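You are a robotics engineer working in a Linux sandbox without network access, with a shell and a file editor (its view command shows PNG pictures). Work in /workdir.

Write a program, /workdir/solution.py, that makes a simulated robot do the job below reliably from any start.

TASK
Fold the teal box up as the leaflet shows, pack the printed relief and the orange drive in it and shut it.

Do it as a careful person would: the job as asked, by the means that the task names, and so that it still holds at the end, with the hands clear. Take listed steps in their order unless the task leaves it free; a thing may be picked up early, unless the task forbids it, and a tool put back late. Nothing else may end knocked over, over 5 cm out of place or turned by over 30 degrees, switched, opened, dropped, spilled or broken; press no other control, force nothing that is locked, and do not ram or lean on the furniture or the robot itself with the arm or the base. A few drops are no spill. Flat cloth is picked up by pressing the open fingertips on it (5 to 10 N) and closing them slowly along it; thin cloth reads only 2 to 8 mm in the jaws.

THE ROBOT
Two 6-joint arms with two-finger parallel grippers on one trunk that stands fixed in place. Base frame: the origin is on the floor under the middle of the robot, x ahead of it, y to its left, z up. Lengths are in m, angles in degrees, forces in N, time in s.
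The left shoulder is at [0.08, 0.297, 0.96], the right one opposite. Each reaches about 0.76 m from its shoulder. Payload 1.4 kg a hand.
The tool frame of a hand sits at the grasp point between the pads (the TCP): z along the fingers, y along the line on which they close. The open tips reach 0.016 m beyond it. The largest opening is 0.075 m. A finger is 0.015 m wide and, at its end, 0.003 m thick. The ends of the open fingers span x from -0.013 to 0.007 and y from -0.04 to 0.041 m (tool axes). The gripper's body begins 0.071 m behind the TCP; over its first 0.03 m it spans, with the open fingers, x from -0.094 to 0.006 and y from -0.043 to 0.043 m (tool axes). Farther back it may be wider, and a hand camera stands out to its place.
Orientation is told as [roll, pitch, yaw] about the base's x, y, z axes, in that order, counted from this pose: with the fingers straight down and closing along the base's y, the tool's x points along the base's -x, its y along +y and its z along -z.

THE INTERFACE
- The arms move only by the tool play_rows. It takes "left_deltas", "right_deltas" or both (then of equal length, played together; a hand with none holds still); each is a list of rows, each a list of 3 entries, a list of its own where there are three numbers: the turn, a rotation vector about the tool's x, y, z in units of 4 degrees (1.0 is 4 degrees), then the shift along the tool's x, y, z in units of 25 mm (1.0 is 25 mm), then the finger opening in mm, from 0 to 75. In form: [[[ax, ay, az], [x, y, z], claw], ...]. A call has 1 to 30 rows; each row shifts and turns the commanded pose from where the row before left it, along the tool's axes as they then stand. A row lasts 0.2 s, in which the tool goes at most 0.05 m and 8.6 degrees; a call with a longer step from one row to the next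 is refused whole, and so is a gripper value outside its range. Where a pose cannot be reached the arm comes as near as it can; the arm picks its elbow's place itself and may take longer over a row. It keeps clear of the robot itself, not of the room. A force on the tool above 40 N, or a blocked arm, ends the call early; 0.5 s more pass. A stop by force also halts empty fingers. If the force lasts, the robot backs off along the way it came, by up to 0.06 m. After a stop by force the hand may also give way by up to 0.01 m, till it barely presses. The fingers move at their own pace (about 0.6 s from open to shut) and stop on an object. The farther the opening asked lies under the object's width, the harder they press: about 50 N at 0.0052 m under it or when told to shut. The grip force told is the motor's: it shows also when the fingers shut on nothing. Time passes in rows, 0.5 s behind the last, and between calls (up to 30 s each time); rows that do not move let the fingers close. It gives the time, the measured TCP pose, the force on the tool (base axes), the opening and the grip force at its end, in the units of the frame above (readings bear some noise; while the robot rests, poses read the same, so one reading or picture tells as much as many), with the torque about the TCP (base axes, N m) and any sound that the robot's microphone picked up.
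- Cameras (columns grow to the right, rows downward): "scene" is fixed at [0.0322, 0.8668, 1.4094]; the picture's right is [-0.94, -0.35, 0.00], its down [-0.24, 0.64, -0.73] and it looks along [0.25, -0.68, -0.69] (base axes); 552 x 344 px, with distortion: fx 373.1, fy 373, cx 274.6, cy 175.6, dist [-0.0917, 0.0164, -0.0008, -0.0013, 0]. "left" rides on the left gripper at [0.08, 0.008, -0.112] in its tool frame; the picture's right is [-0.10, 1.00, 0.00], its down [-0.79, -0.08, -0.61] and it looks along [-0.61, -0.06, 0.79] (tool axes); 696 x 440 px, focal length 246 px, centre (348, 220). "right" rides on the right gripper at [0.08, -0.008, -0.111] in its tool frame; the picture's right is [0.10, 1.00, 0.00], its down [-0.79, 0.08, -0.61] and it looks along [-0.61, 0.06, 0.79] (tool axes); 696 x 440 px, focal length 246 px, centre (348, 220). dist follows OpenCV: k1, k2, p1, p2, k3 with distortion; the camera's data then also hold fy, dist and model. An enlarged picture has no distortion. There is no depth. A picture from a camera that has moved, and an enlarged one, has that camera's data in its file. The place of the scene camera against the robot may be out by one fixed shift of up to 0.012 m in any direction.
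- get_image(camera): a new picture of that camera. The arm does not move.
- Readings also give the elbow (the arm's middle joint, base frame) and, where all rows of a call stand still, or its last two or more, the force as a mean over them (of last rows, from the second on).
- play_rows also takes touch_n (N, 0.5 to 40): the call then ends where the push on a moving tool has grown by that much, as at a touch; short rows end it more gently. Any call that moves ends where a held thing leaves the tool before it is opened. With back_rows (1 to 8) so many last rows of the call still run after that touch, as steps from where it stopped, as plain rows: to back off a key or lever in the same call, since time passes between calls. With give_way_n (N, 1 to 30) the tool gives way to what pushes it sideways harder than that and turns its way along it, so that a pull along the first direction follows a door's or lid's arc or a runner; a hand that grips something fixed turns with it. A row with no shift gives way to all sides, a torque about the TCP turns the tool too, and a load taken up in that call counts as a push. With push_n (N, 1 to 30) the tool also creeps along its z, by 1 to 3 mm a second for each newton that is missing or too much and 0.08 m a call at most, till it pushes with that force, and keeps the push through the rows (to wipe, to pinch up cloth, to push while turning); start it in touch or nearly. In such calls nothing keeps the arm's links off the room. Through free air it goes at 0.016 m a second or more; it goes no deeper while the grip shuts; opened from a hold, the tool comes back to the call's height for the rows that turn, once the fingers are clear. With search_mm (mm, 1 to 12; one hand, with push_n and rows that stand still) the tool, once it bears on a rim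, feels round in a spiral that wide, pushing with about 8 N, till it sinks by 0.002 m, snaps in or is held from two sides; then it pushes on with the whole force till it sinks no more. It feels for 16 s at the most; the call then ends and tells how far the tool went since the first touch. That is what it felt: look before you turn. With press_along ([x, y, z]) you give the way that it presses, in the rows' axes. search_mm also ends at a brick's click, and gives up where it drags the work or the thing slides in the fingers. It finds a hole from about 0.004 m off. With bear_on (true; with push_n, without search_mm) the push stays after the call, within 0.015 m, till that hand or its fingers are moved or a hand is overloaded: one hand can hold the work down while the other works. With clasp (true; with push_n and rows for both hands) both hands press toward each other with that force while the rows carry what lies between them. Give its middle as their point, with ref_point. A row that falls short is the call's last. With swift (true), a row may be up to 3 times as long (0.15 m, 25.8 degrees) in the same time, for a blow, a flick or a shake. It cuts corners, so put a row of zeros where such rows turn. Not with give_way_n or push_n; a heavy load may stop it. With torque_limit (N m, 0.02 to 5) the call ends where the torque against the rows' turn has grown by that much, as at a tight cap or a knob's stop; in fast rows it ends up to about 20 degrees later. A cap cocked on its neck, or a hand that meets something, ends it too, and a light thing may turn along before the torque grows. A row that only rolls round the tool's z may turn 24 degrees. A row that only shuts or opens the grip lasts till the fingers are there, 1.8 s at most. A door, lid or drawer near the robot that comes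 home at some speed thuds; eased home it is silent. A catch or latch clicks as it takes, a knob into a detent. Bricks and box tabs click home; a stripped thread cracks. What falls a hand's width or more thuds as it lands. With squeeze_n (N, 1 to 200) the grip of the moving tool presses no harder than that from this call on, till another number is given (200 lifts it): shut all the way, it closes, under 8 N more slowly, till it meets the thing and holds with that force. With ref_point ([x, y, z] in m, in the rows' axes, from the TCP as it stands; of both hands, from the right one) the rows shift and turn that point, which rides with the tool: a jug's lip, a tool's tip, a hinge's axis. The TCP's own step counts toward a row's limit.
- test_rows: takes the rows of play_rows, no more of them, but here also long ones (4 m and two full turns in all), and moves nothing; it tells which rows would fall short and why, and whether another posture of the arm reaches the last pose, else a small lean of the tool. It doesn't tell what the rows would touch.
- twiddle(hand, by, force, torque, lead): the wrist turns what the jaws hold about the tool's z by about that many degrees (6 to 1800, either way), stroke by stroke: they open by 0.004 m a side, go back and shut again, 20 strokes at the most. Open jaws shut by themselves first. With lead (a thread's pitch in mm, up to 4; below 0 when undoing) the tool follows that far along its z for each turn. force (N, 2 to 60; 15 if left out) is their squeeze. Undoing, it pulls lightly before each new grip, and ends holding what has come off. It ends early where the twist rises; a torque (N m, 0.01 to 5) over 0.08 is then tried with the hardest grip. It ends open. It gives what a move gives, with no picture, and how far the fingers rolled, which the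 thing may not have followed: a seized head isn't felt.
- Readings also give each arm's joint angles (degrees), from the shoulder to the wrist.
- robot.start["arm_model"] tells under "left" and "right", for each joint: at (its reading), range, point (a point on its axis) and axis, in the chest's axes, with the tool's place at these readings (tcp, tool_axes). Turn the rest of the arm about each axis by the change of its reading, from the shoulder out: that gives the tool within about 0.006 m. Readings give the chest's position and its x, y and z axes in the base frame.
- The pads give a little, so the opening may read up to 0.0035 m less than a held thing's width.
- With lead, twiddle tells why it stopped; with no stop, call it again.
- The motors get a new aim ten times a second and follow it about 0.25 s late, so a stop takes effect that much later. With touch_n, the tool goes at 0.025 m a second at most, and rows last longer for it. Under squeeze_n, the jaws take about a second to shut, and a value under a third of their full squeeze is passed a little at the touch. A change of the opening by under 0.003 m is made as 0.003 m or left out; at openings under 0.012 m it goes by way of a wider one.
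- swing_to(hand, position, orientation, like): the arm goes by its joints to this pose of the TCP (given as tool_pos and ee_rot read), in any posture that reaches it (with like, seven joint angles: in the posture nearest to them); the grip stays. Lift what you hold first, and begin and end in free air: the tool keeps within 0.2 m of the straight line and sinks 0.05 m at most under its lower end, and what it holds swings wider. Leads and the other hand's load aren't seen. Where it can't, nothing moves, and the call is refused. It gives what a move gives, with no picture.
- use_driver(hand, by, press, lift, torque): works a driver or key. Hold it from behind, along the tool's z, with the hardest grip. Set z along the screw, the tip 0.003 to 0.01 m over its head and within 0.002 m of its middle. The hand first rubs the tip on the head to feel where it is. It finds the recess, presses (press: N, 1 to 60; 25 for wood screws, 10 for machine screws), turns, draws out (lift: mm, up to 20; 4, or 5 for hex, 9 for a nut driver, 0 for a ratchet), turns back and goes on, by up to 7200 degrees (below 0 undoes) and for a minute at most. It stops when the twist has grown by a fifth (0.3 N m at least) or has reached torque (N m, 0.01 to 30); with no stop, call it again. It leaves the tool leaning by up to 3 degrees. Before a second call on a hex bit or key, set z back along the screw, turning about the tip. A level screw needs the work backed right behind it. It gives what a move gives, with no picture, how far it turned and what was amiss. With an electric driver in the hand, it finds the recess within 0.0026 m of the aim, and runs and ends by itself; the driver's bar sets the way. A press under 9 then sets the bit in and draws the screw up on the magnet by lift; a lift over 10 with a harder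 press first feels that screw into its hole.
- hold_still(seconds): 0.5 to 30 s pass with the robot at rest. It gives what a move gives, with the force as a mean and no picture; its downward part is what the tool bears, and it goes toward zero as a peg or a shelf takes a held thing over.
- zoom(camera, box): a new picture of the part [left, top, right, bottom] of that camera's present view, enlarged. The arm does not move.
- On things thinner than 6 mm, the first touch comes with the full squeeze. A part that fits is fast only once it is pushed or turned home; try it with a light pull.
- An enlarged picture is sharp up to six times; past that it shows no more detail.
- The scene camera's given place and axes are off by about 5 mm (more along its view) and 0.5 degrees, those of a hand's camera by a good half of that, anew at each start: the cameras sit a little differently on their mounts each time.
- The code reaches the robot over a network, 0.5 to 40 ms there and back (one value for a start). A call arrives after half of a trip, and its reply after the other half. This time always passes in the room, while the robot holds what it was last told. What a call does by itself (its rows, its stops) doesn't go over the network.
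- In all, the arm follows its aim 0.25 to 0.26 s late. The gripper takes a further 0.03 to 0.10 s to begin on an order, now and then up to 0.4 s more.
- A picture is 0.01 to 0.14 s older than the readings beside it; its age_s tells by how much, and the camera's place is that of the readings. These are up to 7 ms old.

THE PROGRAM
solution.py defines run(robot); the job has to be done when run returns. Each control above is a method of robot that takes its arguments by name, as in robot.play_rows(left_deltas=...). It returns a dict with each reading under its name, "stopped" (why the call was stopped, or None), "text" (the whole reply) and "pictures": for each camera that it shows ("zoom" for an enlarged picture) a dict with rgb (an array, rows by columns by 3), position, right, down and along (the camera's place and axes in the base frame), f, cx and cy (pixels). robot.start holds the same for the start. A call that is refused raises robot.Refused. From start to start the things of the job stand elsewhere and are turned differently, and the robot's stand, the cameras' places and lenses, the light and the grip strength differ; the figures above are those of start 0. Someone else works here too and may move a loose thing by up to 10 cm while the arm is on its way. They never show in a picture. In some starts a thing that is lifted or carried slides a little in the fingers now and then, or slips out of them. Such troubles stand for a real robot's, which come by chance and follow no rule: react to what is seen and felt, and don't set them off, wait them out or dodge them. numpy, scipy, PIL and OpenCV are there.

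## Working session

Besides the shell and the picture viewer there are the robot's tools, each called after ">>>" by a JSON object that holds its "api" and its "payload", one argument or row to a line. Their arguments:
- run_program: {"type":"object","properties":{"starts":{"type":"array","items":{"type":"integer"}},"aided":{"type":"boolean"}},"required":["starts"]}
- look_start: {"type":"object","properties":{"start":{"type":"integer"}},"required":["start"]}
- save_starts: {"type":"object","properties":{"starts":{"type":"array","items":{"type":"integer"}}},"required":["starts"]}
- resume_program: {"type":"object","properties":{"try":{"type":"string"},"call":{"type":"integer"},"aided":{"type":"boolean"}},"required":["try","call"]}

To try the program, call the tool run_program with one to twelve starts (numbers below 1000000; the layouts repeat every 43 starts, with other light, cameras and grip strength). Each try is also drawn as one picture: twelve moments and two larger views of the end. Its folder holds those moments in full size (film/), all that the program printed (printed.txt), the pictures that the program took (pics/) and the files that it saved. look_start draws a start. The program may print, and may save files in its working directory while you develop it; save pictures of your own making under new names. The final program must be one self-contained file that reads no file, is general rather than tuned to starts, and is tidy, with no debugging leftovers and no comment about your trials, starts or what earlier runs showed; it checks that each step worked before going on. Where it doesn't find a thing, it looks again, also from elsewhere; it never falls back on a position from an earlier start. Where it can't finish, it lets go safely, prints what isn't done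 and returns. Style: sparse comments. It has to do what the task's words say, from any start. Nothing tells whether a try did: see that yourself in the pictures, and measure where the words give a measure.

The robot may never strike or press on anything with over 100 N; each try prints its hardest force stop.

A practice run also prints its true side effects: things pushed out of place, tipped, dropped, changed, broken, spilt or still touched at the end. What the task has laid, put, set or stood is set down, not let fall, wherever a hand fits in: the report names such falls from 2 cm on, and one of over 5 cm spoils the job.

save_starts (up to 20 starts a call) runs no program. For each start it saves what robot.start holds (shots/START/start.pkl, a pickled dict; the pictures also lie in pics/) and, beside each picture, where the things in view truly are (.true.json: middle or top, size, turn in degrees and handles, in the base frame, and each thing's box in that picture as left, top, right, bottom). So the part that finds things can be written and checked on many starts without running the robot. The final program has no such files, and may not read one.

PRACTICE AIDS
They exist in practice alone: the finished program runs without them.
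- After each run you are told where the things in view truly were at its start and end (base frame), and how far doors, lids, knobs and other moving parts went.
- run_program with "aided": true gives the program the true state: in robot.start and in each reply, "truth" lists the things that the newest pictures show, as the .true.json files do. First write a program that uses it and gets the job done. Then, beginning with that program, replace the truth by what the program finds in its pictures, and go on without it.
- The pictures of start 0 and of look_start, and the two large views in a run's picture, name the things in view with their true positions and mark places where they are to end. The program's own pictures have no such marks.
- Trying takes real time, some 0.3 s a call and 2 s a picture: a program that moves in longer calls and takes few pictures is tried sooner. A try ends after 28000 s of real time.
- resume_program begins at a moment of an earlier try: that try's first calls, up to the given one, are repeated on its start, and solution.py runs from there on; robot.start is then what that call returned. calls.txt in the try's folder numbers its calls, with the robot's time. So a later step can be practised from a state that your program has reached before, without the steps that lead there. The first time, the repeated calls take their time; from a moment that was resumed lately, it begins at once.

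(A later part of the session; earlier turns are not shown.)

```bash
cd /workdir && wc -l src/*.py && ls
```

```text
   94 src/a_geom.py
  275 src/b_vision.py
  107 src/b_world.py
  256 src/c_arm.py
  128 src/d_eyes.py
  213 src/e_things.py
   83 src/f_stage.py
  166 src/g_fold.py
  119 src/h_front.py
  131 src/i_lid.py
  125 src/j_job.py
 1697 total
__pycache__
cal1.pkl
cal1.py
cal2.py
cal3.py
chk.sh
conv.py
core.py
dev.py
dev0.py
flatfit.py
geo0.py
hist.py
kin.py
mall.sh
maps.py
maps2.py
mk
mock.py
mock2.py
mont.py
ov.py
p2.py
p3.py
pics
prim.py
rect0.py
runs
see.py
shots
solution.py
src
st
start0
t1.py
t10.py
t2.py
t3.py
t4.py
t5.py
t6.py
t7.py
t8.py
t9.py
tab.py
v
```

```bash
cd /workdir && cat src/a_geom.py src/c_arm.py src/d_eyes.py
```

```text
"""Folds the teal mailer, packs the relief and the drive, and shuts it. Lengths are in mm."""
import itertools

import cv2
import numpy as np
from numpy.linalg import inv, norm
from scipy.ndimage import map_coordinates
from scipy.optimize import least_squares
from scipy.spatial.transform import Rotation

TABLE = 740.0
X, Y, Z = np.eye(3)


class Trouble(Exception):
    pass


def sin(a):
    return np.sin(np.radians(a))


def cos(a):
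    return np.cos(np.radians(a))


def atan2(y, x):
    return np.degrees(np.arctan2(y, x))


def wrap(a, period=360):
    return (a + period / 2) % period - period / 2


def unit(v):
    return np.asarray(v, float) / norm(v)


def rot(axis, a):
    x, y, z = axis
    K = np.array([[0, -z, y], [z, 0, -x], [-y, x, 0]])
    return np.eye(3) + sin(a) * K + (1 - cos(a)) * K @ K


def rotvec(R):
    return Rotation.from_matrix(R).as_rotvec(degrees=True)


def pose(p=(0, 0, 0), R=np.eye(3)):
    T = np.eye(4)
    T[:3, :3], T[:3, 3] = R, p
    return T


def shift(x):
    return pose(x[:3], Rotation.from_rotvec(x[3:], degrees=True).as_matrix())


def unshift(T):
    return np.r_[T[:3, 3], rotvec(T[:3, :3])]


def apply(T, P):
    return np.asarray(P, float) @ T[:3, :3].T + T[:3, 3]


def mix(A, B, t):
    turn = shift(np.r_[0, 0, 0, t * rotvec(A[:3, :3].T @ B[:3, :3])])[:3, :3]
    return pose(A[:3, 3] + t * (B[:3, 3] - A[:3, 3]), A[:3, :3] @ turn)


def planar(x, y, yaw):
    return pose([x, y, TABLE], rot(Z, yaw))


def flat(T):
    return np.array([T[0, 3], T[1, 3], atan2(T[1, 0], T[0, 0])])


def raised(T, h):
    return pose(T[:3, 3] + h * Z, T[:3, :3])


def rpy(r, p, y):
    return rot(Z, y) @ rot(Y, p) @ rot(X, r) @ np.diag([-1.0, 1, -1])


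def frame(z, x):
    y = unit(np.cross(z, x))
    return np.c_[np.cross(y, unit(z)), y, unit(z)]


def sample(image, px, fill=0.0):
    return map_coordinates(image, [px[..., 1], px[..., 0]], order=1, cval=fill)
from b_world import *


class Stopped(Trouble):
    pass


def aim(T, gap=None, force=(0, 0, 0), off=0):
    """A waypoint for the fingertips' middle, with a force to exert `off` along the closing line."""
    force = np.asarray(force, float)
    return T, gap, np.r_[force, np.cross(off * T[:3, 1], force)]


def moved(M, point):
    T, gap, wrench = point if isinstance(point, tuple) else aim(point)
    return M @ T, gap, (wrench.reshape(2, 3) @ M[:3, :3].T).ravel()


class Arm:
    """Kinematics of one soft arm. Forces are exerted by commanding the joints' spring deflection."""
    JOINTS = [0, 1, 3, 4, 5, 6]
    STIFF = np.radians([80e3, 80e3, 80e3, 10e3, 10e3, 10e3])
    SAG = np.array([0, 65, 80, 280, 350, 0]) * 1e-6
    PLAY = np.array([0.14, 0.02, 0.02, 0.04, 0.07, 0.08])
    LAG = np.array([0.13, 0.35, 0.3, 0.22, 0.2, 0.22])
    MASS = np.array([1.3, 0.9, 0.45, 0.35, 0.7])
    TIP = pose([0, 0, 16])
    FINGER = np.array([(0, -6, 3), (27, -31, 6.5), (47, -49, 16), (60, -90, 27), (75, -90, 27)])

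    def __init__(self, start, hand):
        model = start['arm_model'][hand]
        chest = pose(1000 * np.array(start['chest position']), np.array(start['chest axes']).T)
        self.hand, self.side = hand, 1 if hand == 'left' else -1
        self.zero, self.limits = np.array(model['at'])[self.JOINTS], np.array(model['range'], float)[self.JOINTS].T
        self.pivots = apply(chest, 1000 * np.array(model['point'])[self.JOINTS])
        self.axes = np.array([unit(chest[:3, :3] @ model['axis'][j]) for j in self.JOINTS])
        tool = Rotation.from_matrix(chest[:3, :3] @ np.array(model['tool_axes']).T).as_matrix()
        self.home = pose(apply(chest, 1000 * np.array(model['tcp'])), tool)
        self.error, self.base, self.fix = np.zeros(12), np.eye(4), np.eye(4)
        self.q, self.way = self.zero.copy(), np.zeros(6)
        self.read(start)
        self.mount = inv(self.chain(self.q)[0]) @ Picture(start['pictures'][hand]).T
        self.gap = min(self.opening, 75)
        self.adopt()

    def chain(self, q):
        R, t, pivots, axes = np.eye(3), np.zeros(3), [], []
        for p, axis, angle in zip(self.pivots, self.axes, q - self.zero):
            pivots.append(R @ p + t)
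            axes.append(R @ axis)
            turn = rot(axis, angle)
            t, R = t + R @ (p - turn @ p), R @ turn
        return pose(t, R) @ self.home, np.array(pivots), np.array(axes)

    def inverse(self, T, q, bounds=(-180, 180), weight=3.5):
        """weight: how many mm of miss a degree of miss counts for."""
        for _ in range(50):
            F, P, A = self.chain(q)
            miss = np.r_[T[:3, 3] - F[:3, 3], weight * rotvec(T[:3, :3] @ F[:3, :3].T)]
            if norm(miss) < 0.01:
                break
            J = np.vstack([np.radians(np.cross(A, F[:3, 3] - P)).T, weight * A.T])
            for _ in range(2):
                d = np.linalg.solve(J.T @ J + 0.003 * np.eye(6), J.T @ miss)
                J[:, (q <= bounds[0]) & (d < 0) | (q >= bounds[1]) & (d > 0)] = 0
            last, q = q, np.clip(q + d * min(1, 23 / (np.abs(d).max() + 1e-9)), *bounds)
            if np.abs(q - last).max() < 1e-3:
                break
        return q, norm(miss)

    def read(self, reply):
        T = pose(1000 * np.array(reply[self.hand + '_tool_pos']), rpy(*reply[self.hand + '_ee_rot']))
        q = self.inverse(T, np.array(reply[self.hand + '_joint angles'])[self.JOINTS])[0]
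        self.way, self.q = np.clip(self.way + (q - self.q) / 0.2, -1, 1), q
        self.force = np.array(reply[self.hand + '_wrist_force'])
        self.opening, self.grip = 1000 * reply[self.hand + '_finger_gap'], reply[self.hand + '_grip_force']

    def adopt(self):
        """Takes the measured posture as the commanded one."""
        self.sent, self.meant = self.q.copy(), self.q.copy()
        self.wrench, self.trim = np.zeros(6), np.zeros(6)
        self.goal = self.tip(self.meant)

    def weight(self, q):
        T, P, A = self.chain(q)
        centres = np.vstack([(P[1:5] + P[2:6]) / 2, P[5] + 40 * T[:3, 2]])
        moment = np.cumsum((centres * self.MASS[:, None])[::-1], 0)[::-1]
        lever = moment - np.cumsum(self.MASS[::-1])[::-1, None] * P[1:]
        return np.r_[0, (np.cross(lever, -9.81 * Z) * A[1:]).sum(1)]

    def bent(self):
        """The present posture with the links' give and the joints' play."""
        d = self.sent - self.q
        load = self.STIFF * np.sign(d) * np.maximum(np.abs(d) - self.LAG, 0)
        return self.q + self.SAG * (self.weight(self.q) - load) - self.PLAY * self.way

    def tip(self, q=None):
        q = self.bent() if q is None else q + self.SAG * self.weight(q)
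        return self.fix @ self.base @ self.chain(q + self.error[:6])[0] @ self.TIP

    def eye(self, q=None, error=None):
        q, error = self.bent() if q is None else q, self.error if error is None else error
        return self.base @ self.chain(q + error[:6])[0] @ self.mount @ shift(error[6:])

    def shape(self, gap):
        """Corners of the hand's convex parts, from the fingertips' middle."""
        rings = [[corners((x, 6), (s * gap / 2, s * (gap / 2 + thick)), (-h,)) for h, x, thick in self.FINGER] for s in (1, -1)]
        return [np.vstack(pair) for r in rings for pair in zip(r, r[1:])] + [corners((-94, 0), (-47, 47), (-125, -78))]

    def clearance(self, T, gap, P):
        """How far the hand and its camera stay from these points."""
        Q = apply(inv(T), P)
        x, y, h = Q[:, 0], np.abs(Q[:, 1]) - gap / 2, -Q[:, 2]
        back, thick = [np.interp(h, self.FINGER[:, 0], self.FINGER[:, k]) for k in (1, 2)]
        fingers = np.max([-h, 0.75 * (back - x), x - 6, -y, y - thick], 0)
        return min(fingers.min(), norm(Q - [80, 0, -128], axis=1).min() - 26)

    def joints(self, T, near, weight=3.5):
        offset = self.error[:6] + self.SAG * self.weight(near)
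        bounds = self.limits + offset + [[1, 1, 16, 1, 1, 1], [-1] * 6]
        q, miss = self.inverse(inv(self.fix @ self.base) @ T @ inv(self.TIP), near + offset, bounds, weight)
        return q - self.error[:6] - self.SAG * self.weight(q), miss

    def bearing(self, p):
        return atan2(*(p - self.pivots[0])[1::-1])

    def bias(self, q, wrench):
        F, P, A = self.chain(q)
        J = np.cross(A, (F @ self.TIP)[:3, 3] - P)
        bias = (J @ wrench[:3] + A @ wrench[3:]) * (1 / self.STIFF + self.SAG)
        return bias * min(1, 103 / (norm(np.radians(bias) @ J) + 1e-9))

    def posture(self, T, wrench=np.zeros(6)):
        """Joint angles for a pose, and their margin to the limits and the trunk (below zero if out of reach)."""
        turn = self.zero[0] + self.axes[0, 2] * (self.bearing(T[:3, 3]) - self.bearing(self.home[:3, 3]))
        for roll in (0, -85, 85):
            q, miss = self.joints(T, np.array([turn, 55, 80, 35, 90, roll]))
            if miss < 0.1:
                sent = q + self.bias(q, wrench)
                wrist = min(self.chain(k)[1][3:, 0].min() for k in (q, sent))
                return q, min(*(sent - self.limits[0]), *(self.limits[1] - sent), q[2] - 28, wrist - 228)
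        return q, -miss

    def margin(self, *points):
        return min(self.posture(*(p[::2] if isinstance(p, tuple) else (p,)))[1] for p in points)

    def command(self, T, gap, wrench):
        """Joint command for a waypoint, with a lead against the joints' friction. At a limit, the tilt yields."""
        q, miss = self.joints(T, self.meant)
        if miss > 0.1:
            q, miss = self.joints(T, self.meant, 0.4)
        if miss > 8:
            raise Stopped('the %s hand cannot reach there' % self.hand)
        if np.abs(q - self.meant).max() > 1e-3:
            self.trim = (self.LAG + self.PLAY) * np.tanh((q - self.meant) / 0.15)
        self.meant, self.goal, self.gap, self.wrench = q, T, gap, wrench
        return np.r_[np.clip(q + self.trim + self.bias(q, wrench), *self.limits), gap]

    def step(self, q0, q1):
        return unshift(inv(self.chain(q0[:6])[0]) @ self.chain(q1[:6])[0])

    def miss(self):
        return (self.tip() - self.goal)[:3, 3]


class Mover:
    """Plays waypoints on the robot and keeps the arms' state."""

    def __init__(self, robot):
        self.robot = robot
        self.left, self.right = self.arms = Arm(robot.start, 'left'), Arm(robot.start, 'right')
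        self.clicks = 0

    def other(self, arm):
        return self.right if arm is self.left else self.left

    def call(self, name, **arguments):
        try:
            reply = getattr(self.robot, name)(**arguments)
        except self.robot.Refused as refusal:
            raise Stopped('a call was refused: %s' % refusal)
        if 'left_tool_pos' in reply:
            for arm in self.arms:
                arm.read(reply)
        self.clicks += str(reply.get('heard')).count('click')
        return reply

    def hold(self, seconds):
        self.call('hold_still', seconds=seconds)

    def send(self, plans, **options):
        """Turns joint commands into rows that keep within the limits of a row."""
        rows, ends = {arm: [] for arm in plans}, {arm: [] for arm in plans}
        last = {arm: np.r_[arm.sent, plan[0][6]] for arm, plan in plans.items()}
        for commands in zip(*plans.values()):
            steps = [arm.step(last[arm], c) for arm, c in zip(plans, commands)]
            n = int(max(max(norm(s[:3]) / 46, norm(s[3:]) / 8) for s in steps)) + 1
            for arm, c in zip(plans, commands):
                for q in np.linspace(last[arm], c, n + 1)[1:]:
                    s = arm.step(last[arm], q)
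                    rows[arm].append([(s[3:] / 4).tolist(), (s[:3] / 25).tolist(), float(np.clip(q[6], 0, 75))])
                    ends[arm].append(q[:6])
                    last[arm] = q
        for i in range(0, len(rows[arm]), 30):
            for arm in plans:
                arm.sent = ends[arm][i:i + 30][-1]
            reply = self.call('play_rows', **{arm.hand + '_deltas': rows[arm][i:i + 30] for arm in plans}, **options)
            if reply.get('stopped') or 'out of reach' in reply.get('text', ''):
                for arm in plans:
                    arm.adopt()
                raise Stopped('a move was cut short: %s' % (reply.get('stopped') or 'out of reach'))

    def go(self, arm, *way, pace=35, **options):
        """Moves along straight lines through the waypoints, at most `pace` mm a row."""
        plan = []
        for point in way:
            T, gap, wrench = point if isinstance(point, tuple) else aim(point)
            T0, gap0, wrench0 = arm.goal, arm.gap, arm.wrench
            gap = gap0 if gap is None else gap
            d = unshift(inv(T0) @ T)
            n = int(max(norm(d[:3]) / pace, norm(d[3:]) / 7, norm((wrench - wrench0)[:3]) / 5) - 1e-6) + 1
            for t in np.arange(1, n + 1) / n:
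                plan.append(arm.command(mix(T0, T, t), gap0 + t * (gap - gap0), wrench0 + t * (wrench - wrench0)))
        self.send({arm: plan}, **options)

    def route(self, arm, T):
        """Poses on the way to T by the joints, never lower than the lower end."""
        q0, q1 = arm.meant, arm.posture(T)[0]
        fine = [arm.tip(q) for q in np.linspace(q0, q1, int(np.abs(q1 - q0).max() / 1.5) + 2)]
        floor, way = min(fine[0][2, 3], T[2, 3]), [fine[0]]
        for P, after in zip(fine[1:], fine[2:]):
            d = unshift(inv(way[-1]) @ after)
            if norm(d[:3]) > 38 or norm(d[3:]) > 6.9:
                way.append(raised(P, max(floor - P[2, 3], 0)))
        return way[1:] + [T]

    def travel(self, arm, point, gap=None):
        T, gap = point[:2] if isinstance(point, tuple) else (point, gap)
        self.go(arm, *[aim(P, gap) for P in self.route(arm, T)], pace=44)
        self.resync(arm)

    def resync(self, arm):
        """In free air: mends the record of the command where a stop has changed it."""
        if np.abs(arm.q + arm.LAG * arm.way - arm.sent).max() > 1.3:
            goal, gap = arm.goal, arm.gap
            arm.adopt()
            arm.sent = arm.q + arm.LAG * arm.way
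            self.go(arm, aim(goal, gap))

    def settle(self, arm, within=1.5):
        """In free air: trims the command until the tips are where they should be."""
        self.resync(arm)
        for _ in range(2):
            if norm(arm.miss()) > within:
                arm.trim = np.clip(arm.trim + 0.8 * (arm.meant - arm.q + arm.PLAY * arm.way), -1.1, 1.1)
                self.send({arm: [np.r_[np.clip(arm.meant + arm.trim, *arm.limits), arm.gap]]})
from c_arm import *


class Watcher(Mover):
    """Keeps the box's place and hinge angles up to date from the hand cameras."""

    def __init__(self, robot):
        super().__init__(robot)
        self.box, self.angles, self.ground, self.views = None, {}, None, []

    def picture(self, arm, data=None):
        pic = Picture(data or self.call('get_image', camera=arm.hand)['pictures'][arm.hand])
        for part in arm.shape(arm.opening):
            pic.hide(inv(arm.TIP) @ arm.mount, part)
        if self.ground is None:
            self.views.append((pic, arm, arm.bent()))
        return pic

    def look(self, arm, *scans, span=15):
        """Each scan is (hinge, low, high) or a list of options for hinges that may have moved far."""
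        scans = [[{s[0]: a} for a in np.arange(s[1], s[2] + 1, 3)] if isinstance(s, tuple) else s for s in scans]
        for span in (span, 40, 120):
            pic = self.picture(arm)
            eye = arm.eye()
            fit = CARD.track(pic, inv(self.box) @ eye, self.angles, scans, span)
            if fit['count'] >= 35 and fit['share'] >= (0.45 if fit['count'] > 90 else 0.55):
                break
        else:
            raise Trouble('the box is not where it was expected')
        seen = eye @ inv(fit['T'])
        self.box = planar(*flat(seen))
        arm.fix = self.box @ inv(seen)
        arm.goal = arm.tip(arm.meant)
        self.angles = {k: max(a, 0) for k, a in fit['angles'].items()}
        return fit

    def facing(self, arm, p, lean=0, turn=0, roll=0):
        """A pose with the fingers down at p, leaning away from the arm's foot."""
        return pose(p, rot(Z, arm.bearing(p)) @ rpy(roll, -lean, 0) @ rot(Z, turn))

    def park(self, arm):
        self.travel(arm, self.facing(arm, np.array([290, 430 * arm.side, TABLE + 190])), 75)

    def sight(self, arm, yaws, pic=None):
        """Finds the flat blank anywhere in this hand's picture."""
        pic = pic or self.picture(arm)
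        fits = [CARD.refine(pic, inv(B) @ arm.eye(), {}, {}, (16, 12, 9, 6, 4, 3, 2, 2), (40, 40, 30, 5, 5, 8))
                for B in CARD.search(pic, arm.eye(), yaws)]
        return max((f for f in fits if f['count'] > 70 and f['share'] > 0.7), key=lambda f: f['count'], default=None)

    def find_box(self):
        arm = self.left
        yaws, spots = np.arange(-180, 180, 4), [(420, 220), (330, 30), (340, 360), (340, 190)]
        fit = self.sight(arm, yaws, self.picture(arm, self.robot.start['pictures'][arm.hand]))
        self.picture(self.right, self.robot.start['pictures']['right'])
        while not fit:
            if not spots:
                raise Trouble('the flat box is not to be seen')
            self.travel(arm, pose([*spots.pop(), TABLE + 260], rpy(0, -8, 0)), 75)
            fit = self.sight(arm, yaws)
        self.box = planar(*flat(arm.eye() @ inv(fit['T'])))
        return [(arm.bent(), fit)]

    def calibrate(self, arm, views):
        """Finds the arm's joint and camera errors from views of the flat blank."""
        spots = apply(self.box, [[0, v, 0] for v in range(-60, 200, 20)])
        spot = spots[norm(spots[:, :2] - [380, 170 * arm.side], axis=1).argmin()]
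        foot, known = arm.pivots[0] * [1, 1, 0], self.box
        out = unit(spot * [1, 1, 0] - foot)
        for back, height, lean, turn, roll in ((50, 150, 8, 0, 0), (120, 160, 5, 55, 0), (80, 105, 20, 20, -25),
                                               (80, 105, 20, -20, 25), (120, 125, 12, -55, 0)):
            for r in np.arange(min((spot - foot) @ out - back, 370 / max(out[0], 0.8)), 150, -10):
                T = self.facing(arm, foot + r * out + (TABLE + height) * Z, lean, turn, roll)
                if arm.margin(T) > 6:
                    self.travel(arm, T, 75)
                    fit = self.sight(arm, flat(self.box)[2] + np.arange(-12, 13, 3))
                    if fit:
                        views.append((arm.bent(), fit))
                        known = self.adjust(arm, views, known)
                    break
        if len(views) < 3:
            raise Trouble('the %s hand cannot see the box' % arm.hand)
        if arm is self.left:
            self.box = planar(*flat(known))
        arm.base = self.box @ inv(known)
        arm.goal = arm.tip(arm.meant)

    def adjust(self, arm, views, box):
        """Fits the arm's errors and the box's place, as this arm would read it, to the views."""
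        spread = np.array([1, 1, 1, 2.5, 2.5, 2.5, 2, 2, 3, 0.25, 0.25, 0.25, 99, 99, 3, 0.4, 0.4, 99])
        level = planar(*flat(box))
        roots = [np.linalg.cholesky(fit['H'] + 1e-6 * np.eye(6)).T / np.sqrt(fit['count']) / 0.2 for _, fit in views]

        def residuals(x):
            into = inv(level @ shift(x[12:]))
            misfit = [root @ unshift(into @ arm.eye(q, x[:12]) @ inv(fit['T'])) for root, (q, fit) in zip(roots, views)]
            return np.r_[np.ravel(misfit), x / spread]

        x = least_squares(residuals, np.r_[arm.error, np.zeros(6)], loss='soft_l1', f_scale=3).x
        arm.error = x[:12]
        arm.goal = arm.tip(arm.meant)
        return level @ shift(x[12:])

    def angle(self, *names):
        return sum(self.angles.get(name, 0) for name in names)


class Crease:
    """Hand poses in the plane across a crease: s runs outward from it, z up from the table."""

    def __init__(self, job, arm, at, way, flip, lean=0):
        self.job, self.arm, self.origin, self.way = job, arm, np.r_[at, 0.0], np.r_[way, 0.0]
        self.flip, self.lean = flip, lean

    def tips(self, s, z, roll, gap, force=(0, 0), outer=False, shut=None):
        """Puts the inner (or outer) fingertip at s, z; a positive roll lifts the outer one."""
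        across = self.way * cos(roll) + Z * sin(roll)
        R = frame(self.way * sin(roll) - Z * cos(roll), self.flip * np.cross(Z, self.way)) @ rot(Y, -self.lean)
        half = -gap / 2 if outer else gap / 2
        T = self.job.box @ pose(self.origin + s * self.way + z * Z + half * across, R)
        push = self.job.box[:3, :3] @ (force[0] * self.way + force[1] * Z)
        return aim(T, gap if shut is None else shut, push, -half * np.sign(R[:, 1] @ across))

    def where(self):
        """Measured (s, z) of the inner and the outer fingertip."""
        T = inv(self.job.box) @ self.arm.tip()
        half = T[:3, 1] * np.sign(T[:3, 1] @ self.way) * self.arm.opening / 2
        return (T[:3, 3] - self.origin + [-half, half]) @ np.c_[self.way, Z]
```

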